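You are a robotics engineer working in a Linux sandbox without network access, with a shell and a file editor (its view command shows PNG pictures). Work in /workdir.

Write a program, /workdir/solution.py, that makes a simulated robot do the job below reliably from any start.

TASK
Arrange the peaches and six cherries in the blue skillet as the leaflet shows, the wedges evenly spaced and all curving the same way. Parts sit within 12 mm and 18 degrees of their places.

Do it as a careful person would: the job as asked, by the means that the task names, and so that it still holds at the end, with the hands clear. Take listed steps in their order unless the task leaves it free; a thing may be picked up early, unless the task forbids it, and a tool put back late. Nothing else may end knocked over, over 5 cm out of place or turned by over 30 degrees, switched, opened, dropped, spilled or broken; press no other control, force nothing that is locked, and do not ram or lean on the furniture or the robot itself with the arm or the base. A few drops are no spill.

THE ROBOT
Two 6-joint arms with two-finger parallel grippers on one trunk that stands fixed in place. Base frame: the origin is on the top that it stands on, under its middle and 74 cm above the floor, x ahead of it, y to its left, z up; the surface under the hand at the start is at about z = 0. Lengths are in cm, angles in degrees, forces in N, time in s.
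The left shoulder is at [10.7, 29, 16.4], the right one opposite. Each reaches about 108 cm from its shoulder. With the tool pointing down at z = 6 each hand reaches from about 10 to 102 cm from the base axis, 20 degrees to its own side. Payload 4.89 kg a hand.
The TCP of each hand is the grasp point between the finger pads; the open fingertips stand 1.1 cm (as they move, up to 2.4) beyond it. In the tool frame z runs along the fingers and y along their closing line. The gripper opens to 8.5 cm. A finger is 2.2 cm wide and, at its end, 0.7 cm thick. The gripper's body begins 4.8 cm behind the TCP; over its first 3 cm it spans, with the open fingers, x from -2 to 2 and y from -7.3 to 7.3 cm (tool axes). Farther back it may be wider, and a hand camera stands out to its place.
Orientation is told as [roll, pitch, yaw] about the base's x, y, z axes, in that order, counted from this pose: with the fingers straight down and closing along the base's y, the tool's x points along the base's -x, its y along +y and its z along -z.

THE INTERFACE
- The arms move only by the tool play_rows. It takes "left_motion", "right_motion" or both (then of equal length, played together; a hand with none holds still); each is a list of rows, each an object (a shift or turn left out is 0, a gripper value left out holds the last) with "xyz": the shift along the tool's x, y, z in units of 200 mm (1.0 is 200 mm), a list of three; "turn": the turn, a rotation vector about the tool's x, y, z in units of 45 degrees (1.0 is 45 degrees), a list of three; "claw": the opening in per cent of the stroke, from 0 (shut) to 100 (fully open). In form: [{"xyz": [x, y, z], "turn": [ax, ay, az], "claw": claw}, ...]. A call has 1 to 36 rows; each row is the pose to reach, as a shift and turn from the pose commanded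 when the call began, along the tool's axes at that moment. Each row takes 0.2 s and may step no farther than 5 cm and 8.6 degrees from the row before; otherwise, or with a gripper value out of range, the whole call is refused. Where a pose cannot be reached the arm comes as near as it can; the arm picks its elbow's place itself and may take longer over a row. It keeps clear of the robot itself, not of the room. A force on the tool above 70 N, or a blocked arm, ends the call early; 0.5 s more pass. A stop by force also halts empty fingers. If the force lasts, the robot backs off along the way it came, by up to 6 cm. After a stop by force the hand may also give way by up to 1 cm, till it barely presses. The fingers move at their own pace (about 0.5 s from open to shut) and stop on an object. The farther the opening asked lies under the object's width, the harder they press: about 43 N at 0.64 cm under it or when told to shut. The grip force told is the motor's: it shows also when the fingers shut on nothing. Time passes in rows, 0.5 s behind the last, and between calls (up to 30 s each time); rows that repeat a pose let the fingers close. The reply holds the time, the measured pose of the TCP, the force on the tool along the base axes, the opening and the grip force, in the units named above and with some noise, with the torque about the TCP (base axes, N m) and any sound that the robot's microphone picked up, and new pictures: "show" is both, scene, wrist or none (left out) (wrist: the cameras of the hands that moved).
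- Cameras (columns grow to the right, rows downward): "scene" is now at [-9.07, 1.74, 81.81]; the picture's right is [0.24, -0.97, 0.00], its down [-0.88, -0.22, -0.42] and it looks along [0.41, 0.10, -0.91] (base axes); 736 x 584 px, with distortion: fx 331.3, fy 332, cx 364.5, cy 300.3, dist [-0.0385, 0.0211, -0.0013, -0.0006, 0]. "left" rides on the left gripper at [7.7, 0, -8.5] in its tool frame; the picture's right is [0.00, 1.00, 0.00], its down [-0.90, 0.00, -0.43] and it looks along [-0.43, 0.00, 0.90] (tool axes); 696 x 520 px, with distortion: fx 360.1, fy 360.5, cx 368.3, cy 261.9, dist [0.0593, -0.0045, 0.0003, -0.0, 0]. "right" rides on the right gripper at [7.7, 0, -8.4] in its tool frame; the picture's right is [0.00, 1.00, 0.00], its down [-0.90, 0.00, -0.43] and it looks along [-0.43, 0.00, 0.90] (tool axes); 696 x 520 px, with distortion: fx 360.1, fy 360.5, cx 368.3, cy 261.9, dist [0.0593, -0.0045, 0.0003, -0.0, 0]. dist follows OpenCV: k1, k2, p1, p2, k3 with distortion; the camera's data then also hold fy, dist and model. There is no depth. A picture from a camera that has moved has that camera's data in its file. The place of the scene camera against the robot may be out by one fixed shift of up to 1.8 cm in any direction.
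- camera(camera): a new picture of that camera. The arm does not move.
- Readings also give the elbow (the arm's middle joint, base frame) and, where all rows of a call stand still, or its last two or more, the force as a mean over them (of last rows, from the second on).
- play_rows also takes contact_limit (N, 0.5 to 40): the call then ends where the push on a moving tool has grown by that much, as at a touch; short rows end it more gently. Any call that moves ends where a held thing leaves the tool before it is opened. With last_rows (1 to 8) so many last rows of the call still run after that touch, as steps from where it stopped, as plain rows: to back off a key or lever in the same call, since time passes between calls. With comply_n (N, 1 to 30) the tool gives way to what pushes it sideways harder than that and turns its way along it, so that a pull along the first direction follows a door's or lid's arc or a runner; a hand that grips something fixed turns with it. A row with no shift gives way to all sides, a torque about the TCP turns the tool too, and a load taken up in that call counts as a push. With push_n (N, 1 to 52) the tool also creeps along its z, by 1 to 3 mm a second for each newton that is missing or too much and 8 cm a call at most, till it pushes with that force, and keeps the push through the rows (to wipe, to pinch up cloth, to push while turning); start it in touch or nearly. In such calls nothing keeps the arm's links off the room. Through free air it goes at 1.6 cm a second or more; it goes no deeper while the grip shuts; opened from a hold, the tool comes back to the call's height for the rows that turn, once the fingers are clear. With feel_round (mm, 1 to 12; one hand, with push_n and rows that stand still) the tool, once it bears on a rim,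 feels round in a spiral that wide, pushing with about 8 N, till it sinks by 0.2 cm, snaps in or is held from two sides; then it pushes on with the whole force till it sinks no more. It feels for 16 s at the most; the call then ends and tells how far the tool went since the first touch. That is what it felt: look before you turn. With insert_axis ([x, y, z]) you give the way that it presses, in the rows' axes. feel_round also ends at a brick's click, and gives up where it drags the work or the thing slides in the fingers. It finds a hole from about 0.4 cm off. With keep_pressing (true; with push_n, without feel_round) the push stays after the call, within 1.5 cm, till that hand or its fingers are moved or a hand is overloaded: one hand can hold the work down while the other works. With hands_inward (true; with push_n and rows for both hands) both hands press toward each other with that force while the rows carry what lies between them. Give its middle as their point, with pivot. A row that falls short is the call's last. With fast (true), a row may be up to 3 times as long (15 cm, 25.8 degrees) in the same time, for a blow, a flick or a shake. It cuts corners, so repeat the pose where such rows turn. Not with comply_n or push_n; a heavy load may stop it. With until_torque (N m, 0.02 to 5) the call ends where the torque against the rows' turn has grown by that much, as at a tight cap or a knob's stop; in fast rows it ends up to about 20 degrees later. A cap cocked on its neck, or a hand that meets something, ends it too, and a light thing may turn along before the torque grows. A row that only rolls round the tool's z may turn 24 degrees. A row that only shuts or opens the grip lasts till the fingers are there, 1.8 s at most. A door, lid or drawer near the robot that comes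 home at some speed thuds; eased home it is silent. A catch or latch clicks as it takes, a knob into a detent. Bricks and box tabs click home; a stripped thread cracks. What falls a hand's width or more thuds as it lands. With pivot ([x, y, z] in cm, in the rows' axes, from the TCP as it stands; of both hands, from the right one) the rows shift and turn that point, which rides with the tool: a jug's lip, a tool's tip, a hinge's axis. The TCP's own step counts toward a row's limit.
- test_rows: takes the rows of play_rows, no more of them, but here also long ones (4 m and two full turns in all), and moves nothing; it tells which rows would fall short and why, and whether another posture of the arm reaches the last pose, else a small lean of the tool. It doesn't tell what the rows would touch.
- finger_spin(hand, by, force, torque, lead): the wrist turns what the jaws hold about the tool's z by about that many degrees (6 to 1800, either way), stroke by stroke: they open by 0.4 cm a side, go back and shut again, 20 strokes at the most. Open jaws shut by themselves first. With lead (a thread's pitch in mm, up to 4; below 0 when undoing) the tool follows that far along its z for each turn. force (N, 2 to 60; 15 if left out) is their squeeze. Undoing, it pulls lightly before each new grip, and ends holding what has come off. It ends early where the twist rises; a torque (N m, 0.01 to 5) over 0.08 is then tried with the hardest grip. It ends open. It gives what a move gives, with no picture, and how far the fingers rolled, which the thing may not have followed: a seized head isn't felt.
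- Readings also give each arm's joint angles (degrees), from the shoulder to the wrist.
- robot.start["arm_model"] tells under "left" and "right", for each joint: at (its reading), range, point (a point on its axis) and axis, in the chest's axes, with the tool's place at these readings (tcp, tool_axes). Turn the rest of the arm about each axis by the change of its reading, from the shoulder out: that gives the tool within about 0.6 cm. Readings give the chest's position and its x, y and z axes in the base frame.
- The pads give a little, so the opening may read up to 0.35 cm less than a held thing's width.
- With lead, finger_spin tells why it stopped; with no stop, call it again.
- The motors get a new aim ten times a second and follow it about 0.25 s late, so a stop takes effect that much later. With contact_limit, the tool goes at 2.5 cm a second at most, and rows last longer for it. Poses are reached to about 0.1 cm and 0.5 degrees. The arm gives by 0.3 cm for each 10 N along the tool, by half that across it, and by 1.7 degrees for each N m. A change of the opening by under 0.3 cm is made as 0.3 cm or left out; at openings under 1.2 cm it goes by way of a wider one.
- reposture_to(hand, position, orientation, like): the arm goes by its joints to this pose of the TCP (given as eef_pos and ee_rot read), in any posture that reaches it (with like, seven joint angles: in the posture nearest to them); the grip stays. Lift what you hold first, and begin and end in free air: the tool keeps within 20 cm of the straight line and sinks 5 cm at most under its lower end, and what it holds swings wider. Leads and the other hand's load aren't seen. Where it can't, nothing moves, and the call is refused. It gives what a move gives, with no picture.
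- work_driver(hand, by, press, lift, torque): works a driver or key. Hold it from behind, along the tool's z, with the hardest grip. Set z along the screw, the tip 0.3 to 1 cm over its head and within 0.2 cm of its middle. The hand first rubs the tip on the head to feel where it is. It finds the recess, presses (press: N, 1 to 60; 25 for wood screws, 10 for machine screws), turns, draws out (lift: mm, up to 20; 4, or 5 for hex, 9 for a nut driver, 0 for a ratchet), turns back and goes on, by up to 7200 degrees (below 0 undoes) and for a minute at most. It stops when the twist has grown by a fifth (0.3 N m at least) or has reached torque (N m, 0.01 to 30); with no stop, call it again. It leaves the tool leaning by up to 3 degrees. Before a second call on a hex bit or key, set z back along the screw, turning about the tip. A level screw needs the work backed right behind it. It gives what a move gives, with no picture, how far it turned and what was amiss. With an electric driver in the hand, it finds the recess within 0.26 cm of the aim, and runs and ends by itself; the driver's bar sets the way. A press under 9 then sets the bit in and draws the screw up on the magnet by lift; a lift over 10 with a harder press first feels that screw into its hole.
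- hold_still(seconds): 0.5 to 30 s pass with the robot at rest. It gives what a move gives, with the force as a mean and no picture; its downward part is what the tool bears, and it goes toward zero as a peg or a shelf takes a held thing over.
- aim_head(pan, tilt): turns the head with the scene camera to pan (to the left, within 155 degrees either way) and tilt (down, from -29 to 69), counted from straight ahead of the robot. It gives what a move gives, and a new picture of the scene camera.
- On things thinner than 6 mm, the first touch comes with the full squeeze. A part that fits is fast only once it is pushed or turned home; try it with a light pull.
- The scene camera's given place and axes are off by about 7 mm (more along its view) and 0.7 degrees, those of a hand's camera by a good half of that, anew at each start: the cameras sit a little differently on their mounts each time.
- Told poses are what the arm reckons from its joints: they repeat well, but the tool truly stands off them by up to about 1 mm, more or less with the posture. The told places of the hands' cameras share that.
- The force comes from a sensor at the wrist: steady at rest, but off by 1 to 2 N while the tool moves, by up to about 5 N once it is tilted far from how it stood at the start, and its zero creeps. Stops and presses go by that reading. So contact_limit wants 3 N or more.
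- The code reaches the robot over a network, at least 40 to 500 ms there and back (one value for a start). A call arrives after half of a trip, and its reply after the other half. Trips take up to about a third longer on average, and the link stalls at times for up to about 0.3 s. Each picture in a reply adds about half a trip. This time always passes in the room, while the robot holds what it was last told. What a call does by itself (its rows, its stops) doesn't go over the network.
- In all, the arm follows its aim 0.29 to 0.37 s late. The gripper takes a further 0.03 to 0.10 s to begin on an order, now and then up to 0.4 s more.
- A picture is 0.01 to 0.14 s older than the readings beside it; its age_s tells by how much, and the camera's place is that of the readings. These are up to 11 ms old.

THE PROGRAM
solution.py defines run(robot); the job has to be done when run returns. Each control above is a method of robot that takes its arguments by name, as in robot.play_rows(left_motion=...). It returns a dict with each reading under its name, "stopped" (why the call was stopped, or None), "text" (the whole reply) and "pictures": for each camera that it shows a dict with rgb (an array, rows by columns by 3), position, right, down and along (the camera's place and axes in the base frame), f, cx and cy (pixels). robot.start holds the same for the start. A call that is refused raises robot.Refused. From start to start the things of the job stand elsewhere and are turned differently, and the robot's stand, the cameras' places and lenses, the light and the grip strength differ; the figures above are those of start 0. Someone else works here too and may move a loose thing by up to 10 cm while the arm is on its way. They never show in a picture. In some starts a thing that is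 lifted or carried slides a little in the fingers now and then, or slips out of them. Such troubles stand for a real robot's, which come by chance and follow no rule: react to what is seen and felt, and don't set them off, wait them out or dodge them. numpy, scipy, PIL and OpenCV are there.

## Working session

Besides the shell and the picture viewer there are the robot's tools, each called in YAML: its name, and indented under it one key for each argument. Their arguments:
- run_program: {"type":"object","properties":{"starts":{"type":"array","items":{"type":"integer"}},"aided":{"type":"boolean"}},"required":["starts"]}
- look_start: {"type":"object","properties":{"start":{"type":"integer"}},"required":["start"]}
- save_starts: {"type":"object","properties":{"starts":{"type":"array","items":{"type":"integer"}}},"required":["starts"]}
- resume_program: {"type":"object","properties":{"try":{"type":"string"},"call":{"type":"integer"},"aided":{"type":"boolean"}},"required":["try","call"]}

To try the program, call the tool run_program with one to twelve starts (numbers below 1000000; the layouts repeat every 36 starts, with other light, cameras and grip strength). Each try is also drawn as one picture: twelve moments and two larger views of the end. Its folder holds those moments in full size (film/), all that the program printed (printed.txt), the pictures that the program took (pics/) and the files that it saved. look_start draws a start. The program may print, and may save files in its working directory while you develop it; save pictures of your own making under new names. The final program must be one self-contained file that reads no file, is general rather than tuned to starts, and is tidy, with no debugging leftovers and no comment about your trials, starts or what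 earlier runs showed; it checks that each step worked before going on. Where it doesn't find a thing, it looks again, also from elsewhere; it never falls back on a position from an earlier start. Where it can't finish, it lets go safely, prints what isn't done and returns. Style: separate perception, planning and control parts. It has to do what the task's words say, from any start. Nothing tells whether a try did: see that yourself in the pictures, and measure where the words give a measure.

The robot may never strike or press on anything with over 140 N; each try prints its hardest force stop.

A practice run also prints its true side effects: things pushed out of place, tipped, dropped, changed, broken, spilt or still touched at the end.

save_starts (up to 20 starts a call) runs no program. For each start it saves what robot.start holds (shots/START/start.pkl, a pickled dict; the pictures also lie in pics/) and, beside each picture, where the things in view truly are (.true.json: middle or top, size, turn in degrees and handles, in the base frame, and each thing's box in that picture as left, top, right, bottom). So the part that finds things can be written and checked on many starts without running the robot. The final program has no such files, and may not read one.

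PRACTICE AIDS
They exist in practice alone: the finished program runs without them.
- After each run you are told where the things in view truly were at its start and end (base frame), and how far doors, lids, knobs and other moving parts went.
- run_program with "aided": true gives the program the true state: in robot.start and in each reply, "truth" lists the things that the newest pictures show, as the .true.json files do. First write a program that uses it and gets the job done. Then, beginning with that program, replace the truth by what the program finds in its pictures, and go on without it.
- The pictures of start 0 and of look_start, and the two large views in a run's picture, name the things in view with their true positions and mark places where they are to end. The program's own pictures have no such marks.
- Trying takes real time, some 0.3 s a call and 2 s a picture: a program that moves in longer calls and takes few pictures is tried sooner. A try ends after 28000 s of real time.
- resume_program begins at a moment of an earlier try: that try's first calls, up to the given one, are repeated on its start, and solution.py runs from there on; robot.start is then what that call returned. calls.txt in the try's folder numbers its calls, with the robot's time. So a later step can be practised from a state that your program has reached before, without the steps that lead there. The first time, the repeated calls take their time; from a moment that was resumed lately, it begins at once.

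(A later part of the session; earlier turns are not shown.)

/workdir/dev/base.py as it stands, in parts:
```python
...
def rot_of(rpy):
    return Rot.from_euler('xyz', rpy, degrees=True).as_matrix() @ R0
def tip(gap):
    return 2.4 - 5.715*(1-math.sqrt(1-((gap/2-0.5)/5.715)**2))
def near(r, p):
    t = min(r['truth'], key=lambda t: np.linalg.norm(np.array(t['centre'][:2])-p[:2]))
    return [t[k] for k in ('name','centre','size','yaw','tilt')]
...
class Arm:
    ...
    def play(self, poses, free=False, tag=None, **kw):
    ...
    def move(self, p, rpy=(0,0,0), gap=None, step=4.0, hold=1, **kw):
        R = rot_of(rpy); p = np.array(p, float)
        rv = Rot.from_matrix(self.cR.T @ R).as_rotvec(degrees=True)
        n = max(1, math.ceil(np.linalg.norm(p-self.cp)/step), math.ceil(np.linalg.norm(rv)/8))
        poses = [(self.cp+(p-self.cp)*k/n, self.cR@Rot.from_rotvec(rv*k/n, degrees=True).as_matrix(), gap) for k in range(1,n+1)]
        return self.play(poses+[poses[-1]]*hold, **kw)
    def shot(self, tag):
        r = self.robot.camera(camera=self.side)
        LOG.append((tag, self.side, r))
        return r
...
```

```bash
cd /workdir; cat > dev/e8.py <<'E'
def wedges(robot, cases):
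    L = Arm(robot,'left')
    T = robot.start['truth']
    L.move(L.p+[0,0,8],free=True,gap=0,tag='shut'); L.move([36,28,20],free=True,gap=2.0)
    out=[]
    for g in (1.95,1.9,1.85,1.8,1.75,1.7,1.65,1.6,2.5,2.34,2.0,1.8,1.55,1.26):
        L.play([(L.cp,L.cR,g)]); out.append((g,L.gap))
    print('RES small',out)
    W = [t for t in T if t['name']=='peach wedge']
    for t, (phi,h,extra) in zip(W, cases):
        c = np.array(t['centre']); y = t['yaw']
        rpy=(phi,0,y); R=rot_of(rpy); ey=np.array([-math.sin(math.radians(y)),math.cos(math.radians(y)),0])
        def tcp(g):
            mid = np.array([c[0],c[1],0])+ey*0.35
            mid[2] = 0.5+h+(g/2+0.7)*abs(math.sin(math.radians(phi)))
            return mid - R[:,2]*tip(g)
        L.move(tcp(3.2)+[0,0,3],rpy,gap=3.2,free=True)
        L.move(tcp(3.2),rpy,step=1)
        p=tcp(1.7)
        L.play([(tcp(3.2),R,2.3),(tcp(2.3),R,2.3),(p,R,2.3),(p,R,2.3)])
        out=[]; g=1.85
        def note(r): out.append('%.2f:%.1f/%.0f%s'%(g,L.grip,L.F[2],'!' if r['stopped'] else ''))
        while g>1.2:
            note(L.play([(p,R,g+0.36),(p,R,g)]))
            if L.grip>0.7: break
            g-=0.05
        g-=extra
        e=R[:,0]*0.02
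        for k in range(4):
            r=L.play([(p+e,R,g),(p,R,g-0.305),(p-e,R,g-0.305)]*12); note(r)
            if r['stopped']: break
        note(L.move(p+[0,0,2],rpy,step=1))
        note(L.move(p+[0,0,0.15],rpy,step=0.5))
        L.play([(p+[0,0,0.15],R,2.3),(tcp(2.8),R,2.8),(tcp(2.8)+[0,0,1],R),(tcp(2.8)+[0,0,4],R)])
        print('RES',phi,h,extra,' '.join(out))
    L.move([36,28,20]); r=L.shot('end')
    print('END',[near(r,np.array(t['centre']))[-1] for t in W])
def run(robot):
    x = robot.start['left_eef_pos'][0]
    if abs(x-55.7)<0.1: wedges(robot,[(-20,0.15,0),(-20,0.15,-0.08)]*5)
    else: wedges(robot,[(-20,0.15,0.03),(-20,0.15,-0.05)]*5)
E
cat dev/base.py dev/e8.py > solution.py
```

```text
(no output)
```

run_program:
  starts: [0,15]
  aided: true

```text
start 0: the program ran to its end; ended at 532 s after 166 calls; force stops 0; side effects: pw wedge broken; pw wedge broken; pw wedge broken; pw wedge broken; pw wedge broken; pw wedge broken; picture: runs/011_start0/film.png
truly, at the start (base frame, cm): peach wedge middle [35.4, 42.4, 1.1], turned -12.0 degrees; peach wedge middle [34.2, 37.0, 1.1], turned -8.0 degrees; peach wedge middle [33.1, 31.6, 1.1], turned -18.0 degrees; peach wedge middle [31.9, 26.2, 1.1], turned -9.0 degrees; peach wedge middle [30.7, 20.9, 1.1], turned -11.0 degrees; peach wedge middle [44.4, 40.4, 1.1], turned -18.0 degrees; peach wedge middle [43.2, 35.0, 1.1], turned -7.0 degrees; peach wedge middle [42.1, 29.6, 1.1], turned -15.0 degrees; peach wedge middle [40.9, 24.3, 1.1], turned -15.0 degrees; peach wedge middle [39.7, 18.9, 1.1], turned -7.0 degrees; peach half middle [14.7, -14.0, 1.7], turned -54.0 degrees; candied cherry middle [16.3, -20.4, 1.3], turned -54.0 degrees; candied cherry middle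 [18.9, -24.0, 1.3], turned -4.0 degrees; candied cherry middle [21.4, -27.6, 1.3], turned 46.0 degrees; candied cherry middle [20.2, -17.6, 1.3], turned 96.0 degrees; candied cherry middle [22.8, -21.2, 1.3], turned 146.0 degrees
truly, at the end (base frame, cm): peach wedge middle [35.4, 42.3, 1.1], turned -12.0 degrees; peach wedge middle [34.2, 36.8, 1.1], turned -8.0 degrees; peach wedge middle [33.0, 31.5, 1.1], turned -18.0 degrees; peach wedge middle [31.9, 26.1, 1.1], turned -9.0 degrees; peach wedge middle [30.8, 20.8, 1.1], turned -11.0 degrees; peach wedge middle [44.4, 40.4, 1.1], turned -18.0 degrees; peach wedge middle [43.2, 34.9, 1.1], turned -7.0 degrees; peach wedge middle [42.1, 29.6, 1.1], turned -15.0 degrees; peach wedge middle [40.9, 24.2, 1.1], turned -15.0 degrees; peach wedge middle [39.8, 18.8, 1.1], turned -7.0 degrees; peach half middle [14.7, -14.0, 1.7], turned -54.0 degrees; candied cherry middle [16.3, -20.4, 1.3], turned -54.0 degrees; candied cherry middle [18.9, -24.0, 1.3], turned -4.0 degrees; candied cherry middle [21.4, -27.6, 1.3], turned 46.0 degrees; candied cherry middle [20.2, -17.6, 1.3], turned 96.0 degrees; candied cherry middle [22.8, -21.2, 1.3], turned 146.0 degrees
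l shut err [-0.03 -0.03 -0.02] gap 0.0 grip 34.8 F [0.4, -0.5, 0.4] 
RES small [(1.95, 2.01), (1.9, 2.01), (1.85, 2.01), (1.8, 1.68), (1.75, 1.68), (1.7, 1.68), (1.65, 1.68), (1.6, 1.68), (2.5, 2.48), (2.34, 2.48), (2.0, 2.01), (1.8, 1.68), (1.55, 1.68), (1.26, 1.29)]
RES -20 0.15 0 1.85:0.0/0 1.80:0.1/0 1.75:0.1/1 1.70:0.4/1 1.65:1.7/2 1.65:4.5/2 1.65:0.8/1 1.65:2.3/3 1.65:1.2/2 1.65:0.0/0 1.65:0.5/2
RES -20 0.15 -0.08 1.85:0.0/1 1.80:0.1/1 1.75:0.0/1 1.70:0.2/0 1.65:1.5/1 1.73:3.8/4 1.73:3.5/2 1.73:2.0/0 1.73:1.7/1 1.73:0.1/1 1.73:0.8/2
RES -20 0.15 0 1.85:0.1/0 1.80:0.0/1 1.75:0.0/1 1.70:0.2/0 1.65:0.1/1 1.60:0.5/1 1.55:2.5/1 1.55:3.5/3 1.55:4.1/1 1.55:4.1/1 1.55:3.0/1 1.55:2.5/0 1.55:2.3/2
l None err [0.03 0.03 0.04] gap 1.45 grip 0.1 F [0.4, -0.3, 1.5] stopped in row 36 (left hand): the held thing left the tool; the commanded pose is now the
RES -20 0.15 -0.08 1.85:0.0/0 1.80:0.1/0 1.75:0.0/0 1.70:0.3/1 1.65:0.8/1 1.73:0.1/2! 1.73:0.1/0 1.73:0.1/1
RES -20 0.15 0 1.85:0.0/1 1.80:0.0/1 1.75:0.4/1 1.70:0.2/1 1.65:2.3/1 1.65:6.0/2 1.65:5.5/2 1.65:5.7/2 1.65:5.5/2 1.65:5.5/0 1.65:5.5/1
RES -20 0.15 -0.08 1.85:0.1/1 1.80:0.0/0 1.75:0.1/0 1.70:1.3/1 1.78:34.4/2 1.78:0.0/0 1.78:0.1/0 1.78:0.1/0 1.78:0.0/0 1.78:0.0/1
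RES -20 0.15 0 1.85:0.1/1 1.80:0.0/1 1.75:0.0/1 1.70:0.4/1 1.65:1.3/1 1.65:4.3/1 1.65:0.2/2 1.65:0.1/1 1.65:0.1/1 1.65:0.1/1 1.65:0.1/1
RES -20 0.15 -0.08 1.85:0.2/1 1.80:0.0/1 1.75:0.1/0 1.70:0.1/1 1.65:0.9/2 1.73:5.3/2 1.73:5.8/2 1.73:6.0/2 1.73:5.4/2 1.73:5.5/1 1.73:5.0/1
RES -20 0.15 0 1.85:0.0/1 1.80:0.0/1 1.75:0.0/1 1.70:0.0/1 1.65:1.3/1 1.65:5.6/2 1.65:5.0/2 1.65:5.1/2 1.65:4.8/2 1.65:4.4/0 1.65:4.6/1
RES -20 0.15 -0.08 1.85:0.1/1 1.80:0.1/1 1.75:0.0/1 1.70:0.1/1 1.65:1.4/1 1.73:2.9/1 1.73:31.4/1 1.73:0.0/0 1.73:0.1/0 1.73:0.0/0 1.73:0.1/1
END [22, 23, 21, 19, 24, 19, 20, 25, 24, 18]

start 15: the program ran to its end; ended at 518 s after 173 calls; force stops 0; side effects: none; picture: runs/011_start15/film.png
truly, at the start (base frame, cm): peach wedge middle [35.1, 52.9, 1.1], turned -2.0 degrees; peach wedge middle [34.9, 47.4, 1.1], turned 2.0 degrees; peach wedge middle [34.7, 42.0, 1.1], turned -8.0 degrees; peach wedge middle [34.5, 36.5, 1.1], turned 1.0 degrees; peach wedge middle [34.3, 31.0, 1.1], turned -1.0 degrees; peach wedge middle [44.3, 52.6, 1.1], turned -8.0 degrees; peach wedge middle [44.1, 47.1, 1.1], turned 3.0 degrees; peach wedge middle [43.9, 41.6, 1.1], turned -5.0 degrees; peach wedge middle [43.7, 36.1, 1.1], turned -5.0 degrees; peach wedge middle [43.5, 30.6, 1.1], turned 3.0 degrees; peach half middle [18.3, -15.2, 1.7], turned -65.0 degrees; candied cherry middle [18.8, -21.8, 1.3], turned -65.0 degrees; candied cherry middle [20.7, -25.8, 1.3], turned -15.0 degrees; candied cherry middle [22.5, -29.8, 1.3], turned 35.0 degrees; candied cherry middle [23.1, -19.8, 1.3], turned 85.0 degrees; candied cherry middle [25.0, -23.8, 1.3], turned 135.0 degrees
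truly, at the end (base frame, cm): peach wedge middle [35.1, 52.7, 1.1], turned -2.0 degrees; peach wedge middle [34.9, 47.2, 1.1], turned 2.0 degrees; peach wedge middle [34.7, 41.8, 1.1], turned -8.0 degrees; peach wedge middle [34.5, 36.3, 1.1], turned 1.0 degrees; peach wedge middle [34.2, 30.8, 1.1], turned -1.0 degrees; peach wedge middle [44.4, 52.4, 1.1], turned -8.0 degrees; peach wedge middle [44.1, 46.9, 1.1], turned 3.0 degrees; peach wedge middle [43.9, 41.4, 1.1], turned -5.0 degrees; peach wedge middle [43.7, 35.9, 1.1], turned -5.0 degrees; peach wedge middle [43.5, 30.4, 1.1], turned 3.0 degrees; peach half middle [18.3, -15.2, 1.7], turned -65.0 degrees; candied cherry middle [18.8, -21.8, 1.3], turned -65.0 degrees; candied cherry middle [20.7, -25.8, 1.3], turned -15.0 degrees; candied cherry middle [22.5, -29.8, 1.3], turned 35.0 degrees; candied cherry middle [23.1, -19.8, 1.3], turned 85.0 degrees; candied cherry middle [25.0, -23.8, 1.3], turned 135.0 degrees
:0.2/-0! 1.57:3.8/8
l None err [ 0.03 -0.06 -0.19] gap 1.41 grip 0.0 F [0.3, 0.2, -0.1] stopped in row 3 (left hand): the held thing left the tool; the commanded pose is now the 
RES -20 0.15 -0.05 1.85:0.0/-0 1.80:0.0/1 1.75:0.0/1 1.70:0.1/-0 1.65:1.3/0 1.70:3.7/3 1.70:4.1/2 1.70:4.5/3 1.70:4.1/3 1.70:0.0/-0! 1.70:1.5/3
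l None err [-0.02 -0.02 -0.02] gap 1.31 grip 0.1 F [0.0, -0.5, -0.1] stopped in row 4 (left hand): the held thing left the tool; the commanded pose is now the 
RES -20 0.15 0.03 1.85:0.1/0 1.80:0.1/0 1.75:0.5/0 1.70:0.3/0 1.65:1.0/2 1.62:5.1/3 1.62:5.6/3 1.62:5.5/3 1.62:5.7/2 1.62:0.1/-0! 1.62:2.1/5
l None err [-0.02 -0.02 -0.06] gap 1.25 grip 0.0 F [0.1, -0.1, -0.4] stopped in row 4 (left hand): the held thing left the tool; the commanded pose is now the 
RES -20 0.15 -0.05 1.85:0.0/0 1.80:0.1/0 1.75:0.0/0 1.70:0.2/1 1.65:0.6/1 1.60:0.8/0 1.65:7.2/1 1.65:7.5/1 1.65:7.7/1 1.65:7.8/1 1.65:0.0/-0! 1.65:3.0/7
l None err [-0.03  0.    0.04] gap 1.25 grip 0.1 F [0.2, -0.3, -0.5] stopped in row 4 (left hand): the held thing left the tool; the commanded pose is now the 
RES -20 0.15 0.03 1.85:0.0/0 1.80:0.1/0 1.75:0.1/0 1.70:0.1/0 1.65:0.2/1 1.60:1.0/1 1.57:6.5/2 1.57:6.7/2 1.57:6.6/2 1.57:5.8/2 1.57:0.1/-0! 1.57:1.7/5
l None err [ 0.02 -0.01  0.05] gap 1.28 grip 0.1 F [0.5, 0.1, -0.3] stopped in row 4 (left hand): the held thing left the tool; the commanded pose is now the 
RES -20 0.15 -0.05 1.85:0.0/0 1.80:0.1/0 1.75:0.1/1 1.70:0.1/1 1.65:0.3/0 1.60:1.5/0 1.65:6.9/1 1.65:7.4/2 1.65:6.7/1 1.65:7.3/2 1.65:0.1/-0! 1.65:3.9/5
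RES -20 0.15 0.03 1.85:0.0/0 1.80:0.1/0 1.75:0.1/0 1.70:0.0/0 1.65:0.8/1 1.62:6.2/2 1.62:5.9/2 1.62:6.2/2 1.62:6.4/2 1.62:4.0/-0 1.62:2.7/5
l None err [-0.01  0.02 -0.17] gap 1.31 grip 0.0 F [0.1, -0.1, -0.1] stopped in row 3 (left hand): the held thing left the tool; the commanded pose is now the 
RES -20 0.15 -0.05 1.85:0.0/0 1.80:0.1/0 1.75:0.0/0 1.70:0.2/0 1.65:0.7/1 1.60:1.9/3 1.65:5.8/3 1.65:5.8/4 1.65:6.2/3 1.65:5.8/3 1.65:0.0/-0! 1.65:2.3/5
l None err [ 0.01  0.01 -0.12] gap 1.31 grip 0.0 F [0.3, 0.0, -0.3] stopped in row 3 (left hand): the held thing left the tool; the commanded pose is now the 
RES -20 0.15 0.03 1.85:0.0/0 1.80:0.0/1 1.75:0.0/0 1.70:0.7/1 1.65:1.1/1 1.62:3.7/3 1.62:3.8/3 1.62:4.4/3 1.62:4.0/3 1.62:0.0/-0! 1.62:1.6/4
RES -20 0.15 -0.05 1.85:0.0/1 1.80:0.0/1 1.75:0.0/0 1.70:0.3/1 1.65:0.8/0 1.70:7.7/1 1.70:7.5/1 1.70:7.8/1 1.70:8.2/1 1.70:4.9/-1 1.70:4.6/2
END [25, 24, 25, 25, 24, 25, 25, 25, 24, 25]
```

```bash
cd /workdir/runs; for d in $(ls -d 0* | tail -2); do echo $d; grep -E '^(RES small|l shut)' $d/printed.txt | cut -c1-300; done
```

```text
011_start0
l shut err [-0.03 -0.03 -0.02] gap 0.0 grip 34.8 F [0.4, -0.5, 0.4] 
RES small [(1.95, 2.01), (1.9, 2.01), (1.85, 2.01), (1.8, 1.68), (1.75, 1.68), (1.7, 1.68), (1.65, 1.68), (1.6, 1.68), (2.5, 2.48), (2.34, 2.48), (2.0, 2.01), (1.8, 1.68), (1.55, 1.68), (1.26, 1.29)]
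011_start15
l shut err [ 0.02 -0.01  0.05] gap 0.0 grip 22.2 F [0.2, 0.2, -0.7] 
RES small [(1.95, 2.0), (1.9, 2.0), (1.85, 2.0), (1.8, 1.68), (1.75, 1.68), (1.7, 1.68), (1.65, 1.68), (1.6, 1.68), (2.5, 2.48), (2.34, 2.48), (2.0, 2.0), (1.8, 1.68), (1.55, 1.68), (1.26, 1.28)]
```

```bash
cd /workdir; ls; ls runs | tail -20; cat dev/base.py; cat dev/e8.py; cat tmp/geo.py
```

```text
dev
pics
runs
shots
solution.py
start0
tmp
002_start1
004_start0
005_start0
006_start0
007_start0
007_start3
007_start4
008_start4
009_start0
009_start13
010_start0
010_start13
010_start15
011_start0
011_start15
import math, pickle, json
import numpy as np, cv2
from scipy.spatial.transform import Rotation as Rot

R0 = np.diag([-1.0, 1.0, -1.0])
def rot_of(rpy):
    return Rot.from_euler('xyz', rpy, degrees=True).as_matrix() @ R0
def tip(gap):
    return 2.4 - 5.715*(1-math.sqrt(1-((gap/2-0.5)/5.715)**2))
def near(r, p):
    t = min(r['truth'], key=lambda t: np.linalg.norm(np.array(t['centre'][:2])-p[:2]))
    return [t[k] for k in ('name','centre','size','yaw','tilt')]
LOG = []
class Arm:
    def __init__(self, robot, side):
        self.robot, self.side = robot, side
        self.take(robot.start)
        self.cp, self.cR = self.p.copy(), self.R.copy()
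    def take(self, r):
        s = self.side
        self.r = r
        self.p = np.array(r[s+'_eef_pos'], float); self.R = rot_of(r[s+'_ee_rot'])
        self.gap = r[s+'_finger_gap']; self.grip = r[s+'_gripper_force']; self.F = r[s+'_wrist_force']
    def row(self, p, R, gap=None):
        dp = self.cR.T @ (np.array(p, float) - self.cp)
        rv = Rot.from_matrix(self.cR.T @ R).as_rotvec(degrees=True)
        r = {'xyz': (dp/20).tolist(), 'turn': (rv/45).tolist()}
        if gap is not None: r['claw'] = float(np.clip(gap/8.5*100, 0, 100))
        return r
    def play(self, poses, free=False, tag=None, **kw):
        rows = [self.row(*x) for x in poses]
        r = self.robot.play_rows(**{self.side+'_motion': rows}, **kw)
        self.take(r)
        p, R = poses[-1][:2]
        if r['stopped'] and 'held thing left the tool' not in r['stopped'][-30:]:
            self.cp, self.cR = self.p.copy(), self.R.copy()
        else:
            self.cp, self.cR = np.array(p, float), R
            if free:
                self.cp += 0.5*(self.p-self.cp)
                self.cR = self.cR @ Rot.from_rotvec(0.5*Rot.from_matrix(self.cR.T@self.R).as_rotvec()).as_matrix()
        if tag or r['stopped']:
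            print(self.side[0], tag, 'err', np.round(self.p-p,2), 'gap', self.gap, 'grip', self.grip, 'F', self.F, (r['stopped'] or '')[:90])
        return r
    def move(self, p, rpy=(0,0,0), gap=None, step=4.0, hold=1, **kw):
        R = rot_of(rpy); p = np.array(p, float)
        rv = Rot.from_matrix(self.cR.T @ R).as_rotvec(degrees=True)
        n = max(1, math.ceil(np.linalg.norm(p-self.cp)/step), math.ceil(np.linalg.norm(rv)/8))
        poses = [(self.cp+(p-self.cp)*k/n, self.cR@Rot.from_rotvec(rv*k/n, degrees=True).as_matrix(), gap) for k in range(1,n+1)]
        return self.play(poses+[poses[-1]]*hold, **kw)
    def shot(self, tag):
        r = self.robot.camera(camera=self.side)
        LOG.append((tag, self.side, r))
        return r
def dump():
    pickle.dump(LOG, open('log.pkl', 'wb'))
def wedges(robot, cases):
    L = Arm(robot,'left')
    T = robot.start['truth']
    L.move(L.p+[0,0,8],free=True,gap=0,tag='shut'); L.move([36,28,20],free=True,gap=2.0)
    out=[]
    for g in (1.95,1.9,1.85,1.8,1.75,1.7,1.65,1.6,2.5,2.34,2.0,1.8,1.55,1.26):
        L.play([(L.cp,L.cR,g)]); out.append((g,L.gap))
    print('RES small',out)
    W = [t for t in T if t['name']=='peach wedge']
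    for t, (phi,h,extra) in zip(W, cases):
        c = np.array(t['centre']); y = t['yaw']
        rpy=(phi,0,y); R=rot_of(rpy); ey=np.array([-math.sin(math.radians(y)),math.cos(math.radians(y)),0])
        def tcp(g):
            mid = np.array([c[0],c[1],0])+ey*0.35
            mid[2] = 0.5+h+(g/2+0.7)*abs(math.sin(math.radians(phi)))
            return mid - R[:,2]*tip(g)
        L.move(tcp(3.2)+[0,0,3],rpy,gap=3.2,free=True)
        L.move(tcp(3.2),rpy,step=1)
        p=tcp(1.7)
        L.play([(tcp(3.2),R,2.3),(tcp(2.3),R,2.3),(p,R,2.3),(p,R,2.3)])
        out=[]; g=1.85
        def note(r): out.append('%.2f:%.1f/%.0f%s'%(g,L.grip,L.F[2],'!' if r['stopped'] else ''))
        while g>1.2:
            note(L.play([(p,R,g+0.36),(p,R,g)]))
            if L.grip>0.7: break
            g-=0.05
        g-=extra
        e=R[:,0]*0.02
        for k in range(4):
            r=L.play([(p+e,R,g),(p,R,g-0.305),(p-e,R,g-0.305)]*12); note(r)
            if r['stopped']: break
        note(L.move(p+[0,0,2],rpy,step=1))
        note(L.move(p+[0,0,0.15],rpy,step=0.5))
        L.play([(p+[0,0,0.15],R,2.3),(tcp(2.8),R,2.8),(tcp(2.8)+[0,0,1],R),(tcp(2.8)+[0,0,4],R)])
        print('RES',phi,h,extra,' '.join(out))
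    L.move([36,28,20]); r=L.shot('end')
    print('END',[near(r,np.array(t['centre']))[-1] for t in W])
def run(robot):
    x = robot.start['left_eef_pos'][0]
    if abs(x-55.7)<0.1: wedges(robot,[(-20,0.15,0),(-20,0.15,-0.08)]*5)
    else: wedges(robot,[(-20,0.15,0.03),(-20,0.15,-0.05)]*5)
import numpy as np, cv2
def project(p, P):
    P=np.asarray(P,float); d=P-p['position']
    x=d@p['right']; y=d@p['down']; z=d@p['along']
    x=x/z; y=y/z; k1,k2,p1,p2,k3=p['dist']; r2=x*x+y*y
    k=1+k1*r2+k2*r2*r2+k3*r2**3
    xd=x*k+2*p1*x*y+p2*(r2+2*x*x); yd=y*k+p1*(r2+2*y*y)+2*p2*x*y
    return np.stack([p['f']*xd+p['cx'],p['fy']*yd+p['cy']],-1)
def ortho(p,x0,x1,y0,y1,z,res):
    xs=np.arange(x1,x0,-res); ys=np.arange(y1,y0,-res)
    X,Y=np.meshgrid(xs,ys,indexing='ij')
    uv=project(p,np.stack([X,Y,np.full_like(X,z)],-1)).astype(np.float32)
    return cv2.remap(p['rgb'],uv[...,0],uv[...,1],cv2.INTER_CUBIC)
```

View /workdir/start0/pics/000_scene.png

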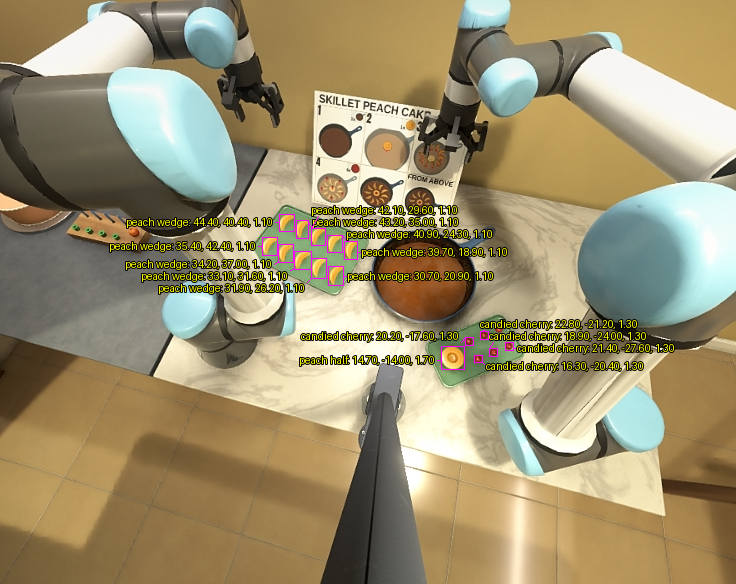

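```bash
cd /workdir; cat tmp/leaf.py; ls tmp; python -c "
import pickle
L=pickle.load(open('runs/004_start0/log.pkl','rb'))
for t,s,r in L: print(t,s,list(r['pictures'].keys()), [ (p['position']) for p in r['pictures'].values()])
"; cat runs/011_start0/printed.txt | cut -c1-220
```

```text
import sys; sys.path.insert(0,'/workdir/tmp')
from geo import *
import pickle
from scipy.optimize import minimize
L={t:r['pictures'][s] for t,s,r in pickle.load(open('runs/004_start0/log.pkl','rb'))}
def view(p,x0,yaw,lean,res,u0=-8,u1=8,v0=0,v1=14,y0=1.0):
    a=np.radians(yaw); l=np.radians(lean)
    n=np.array([np.cos(a),np.sin(a),0]); eu=np.array([np.sin(a),-np.cos(a),0]); ev=n*np.sin(l)+np.array([0,0,np.cos(l)])
    U,V=np.meshgrid(np.arange(u0,u1,res),np.arange(v1,v0,-res))
    P=np.array([x0,y0,0])+U[...,None]*eu+V[...,None]*ev
    uv=project(p,P).astype(np.float32)
    return cv2.remap(p['rgb'],uv[...,0],uv[...,1],cv2.INTER_CUBIC)
def cost(x):
    ims=[view(L[k],*x,0.08,-5,6,1,12)[...,0].astype(np.float32) for k in ('leaf1','leaf2','leaf3','skillet_hi')]
    ims=[cv2.GaussianBlur(i,(0,0),SG) for i in ims]
    ims=[(i-i.mean())/i.std() for i in ims]
    return sum(((i-ims[1])**2).mean() for i in ims)
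if __name__=='__main__':
    x=[56,0,30]
    for SG in (8,3,1):
        r=minimize(cost,x,method='Nelder-Mead',options=dict(initial_simplex=np.array(x)+np.vstack([np.zeros(3),np.diag([1,3,3])])))
        x=r.x; print(x,r.fun)
    im=view(L['leaf3'],*x,0.0125,-6,8,1,11.5)
    cv2.imwrite('tmp/a.png',im[:,:,::-1])
a.png
b.png
geo.py
leaf.py
m_left_0.png
m_left_1.png
m_left_2.png
m_right_0.png
m_right_1.png
m_right_2.png
m_scene_0.png
m_scene_1.png
m_scene_2.png
m_scene_3.png
m_scene_4.png
m_scene_5.png
montage.py
o_0.png
o_1.png
skillet_hi right ['right'] [array([27.34, -2.9 , 40.49])]
skillet_top right ['right'] [array([34.67, -2.9 , 38.96])]
leaf1 right ['right'] [array([31.92,  2.05, 25.35])]
leaf2 right ['right'] [array([37.13,  2.11, 18.47])]
leaf3 right ['right'] [array([39.11,  2.07, 15.46])]
leaf4 right ['right'] [array([39.11, 15.1 , 15.48])]
leaf_all right ['right'] [array([28.84, 11.99, 24.55])]
cher_hi right ['right'] [array([ 14.36, -19.94,  28.46])]
cher_lo right ['right'] [array([ 10.33, -17.94,  16.49])]
wedge_hi left ['left'] [array([28.35, 30.98, 28.38])]
wedge_lo left ['left'] [array([28.32, 30.96, 16.4 ])]
wedge_lo90 left ['left'] [array([36.04, 23.29, 14.41])]
wedge_lo-90 left ['left'] [array([36.02, 38.6 , 14.36])]
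scene scene ['scene'] [array([-9.07,  1.74, 81.81])]
l shut err [-0.03 -0.03 -0.02] gap 0.0 grip 34.8 F [0.4, -0.5, 0.4] 
RES small [(1.95, 2.01), (1.9, 2.01), (1.85, 2.01), (1.8, 1.68), (1.75, 1.68), (1.7, 1.68), (1.65, 1.68), (1.6, 1.68), (2.5, 2.48), (2.34, 2.48), (2.0, 2.01), (1.8, 1.68), (1.55, 1.68), (1.26, 1.29)]
RES -20 0.15 0 1.85:0.0/0 1.80:0.1/0 1.75:0.1/1 1.70:0.4/1 1.65:1.7/2 1.65:4.5/2 1.65:0.8/1 1.65:2.3/3 1.65:1.2/2 1.65:0.0/0 1.65:0.5/2
RES -20 0.15 -0.08 1.85:0.0/1 1.80:0.1/1 1.75:0.0/1 1.70:0.2/0 1.65:1.5/1 1.73:3.8/4 1.73:3.5/2 1.73:2.0/0 1.73:1.7/1 1.73:0.1/1 1.73:0.8/2
RES -20 0.15 0 1.85:0.1/0 1.80:0.0/1 1.75:0.0/1 1.70:0.2/0 1.65:0.1/1 1.60:0.5/1 1.55:2.5/1 1.55:3.5/3 1.55:4.1/1 1.55:4.1/1 1.55:3.0/1 1.55:2.5/0 1.55:2.3/2
l None err [0.03 0.03 0.04] gap 1.45 grip 0.1 F [0.4, -0.3, 1.5] stopped in row 36 (left hand): the held thing left the tool; the commanded pose is now the
RES -20 0.15 -0.08 1.85:0.0/0 1.80:0.1/0 1.75:0.0/0 1.70:0.3/1 1.65:0.8/1 1.73:0.1/2! 1.73:0.1/0 1.73:0.1/1
RES -20 0.15 0 1.85:0.0/1 1.80:0.0/1 1.75:0.4/1 1.70:0.2/1 1.65:2.3/1 1.65:6.0/2 1.65:5.5/2 1.65:5.7/2 1.65:5.5/2 1.65:5.5/0 1.65:5.5/1
RES -20 0.15 -0.08 1.85:0.1/1 1.80:0.0/0 1.75:0.1/0 1.70:1.3/1 1.78:34.4/2 1.78:0.0/0 1.78:0.1/0 1.78:0.1/0 1.78:0.0/0 1.78:0.0/1
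RES -20 0.15 0 1.85:0.1/1 1.80:0.0/1 1.75:0.0/1 1.70:0.4/1 1.65:1.3/1 1.65:4.3/1 1.65:0.2/2 1.65:0.1/1 1.65:0.1/1 1.65:0.1/1 1.65:0.1/1
RES -20 0.15 -0.08 1.85:0.2/1 1.80:0.0/1 1.75:0.1/0 1.70:0.1/1 1.65:0.9/2 1.73:5.3/2 1.73:5.8/2 1.73:6.0/2 1.73:5.4/2 1.73:5.5/1 1.73:5.0/1
RES -20 0.15 0 1.85:0.0/1 1.80:0.0/1 1.75:0.0/1 1.70:0.0/1 1.65:1.3/1 1.65:5.6/2 1.65:5.0/2 1.65:5.1/2 1.65:4.8/2 1.65:4.4/0 1.65:4.6/1
RES -20 0.15 -0.08 1.85:0.1/1 1.80:0.1/1 1.75:0.0/1 1.70:0.1/1 1.65:1.4/1 1.73:2.9/1 1.73:31.4/1 1.73:0.0/0 1.73:0.1/0 1.73:0.0/0 1.73:0.1/1
END [22, 23, 21, 19, 24, 19, 20, 25, 24, 18]
```

```bash
cd /workdir; python tmp/leaf.py; python -c "
import pickle,cv2
L={t:r['pictures'][s] for t,s,r in pickle.load(open('runs/004_start0/log.pkl','rb'))}
cv2.imwrite('tmp/b.png',cv2.resize(L['leaf_all']['rgb'][:,:,::-1],None,fx=1.5,fy=1.5,interpolation=cv2.INTER_CUBIC))"
```

```text
[55.43359913  1.09063617 16.51674652] 0.1109907478094101
[55.27782793 -0.96201526 19.19585271] 0.16104662418365479
[54.84122111 -1.07854201 22.267073  ] 0.24815499782562256
```

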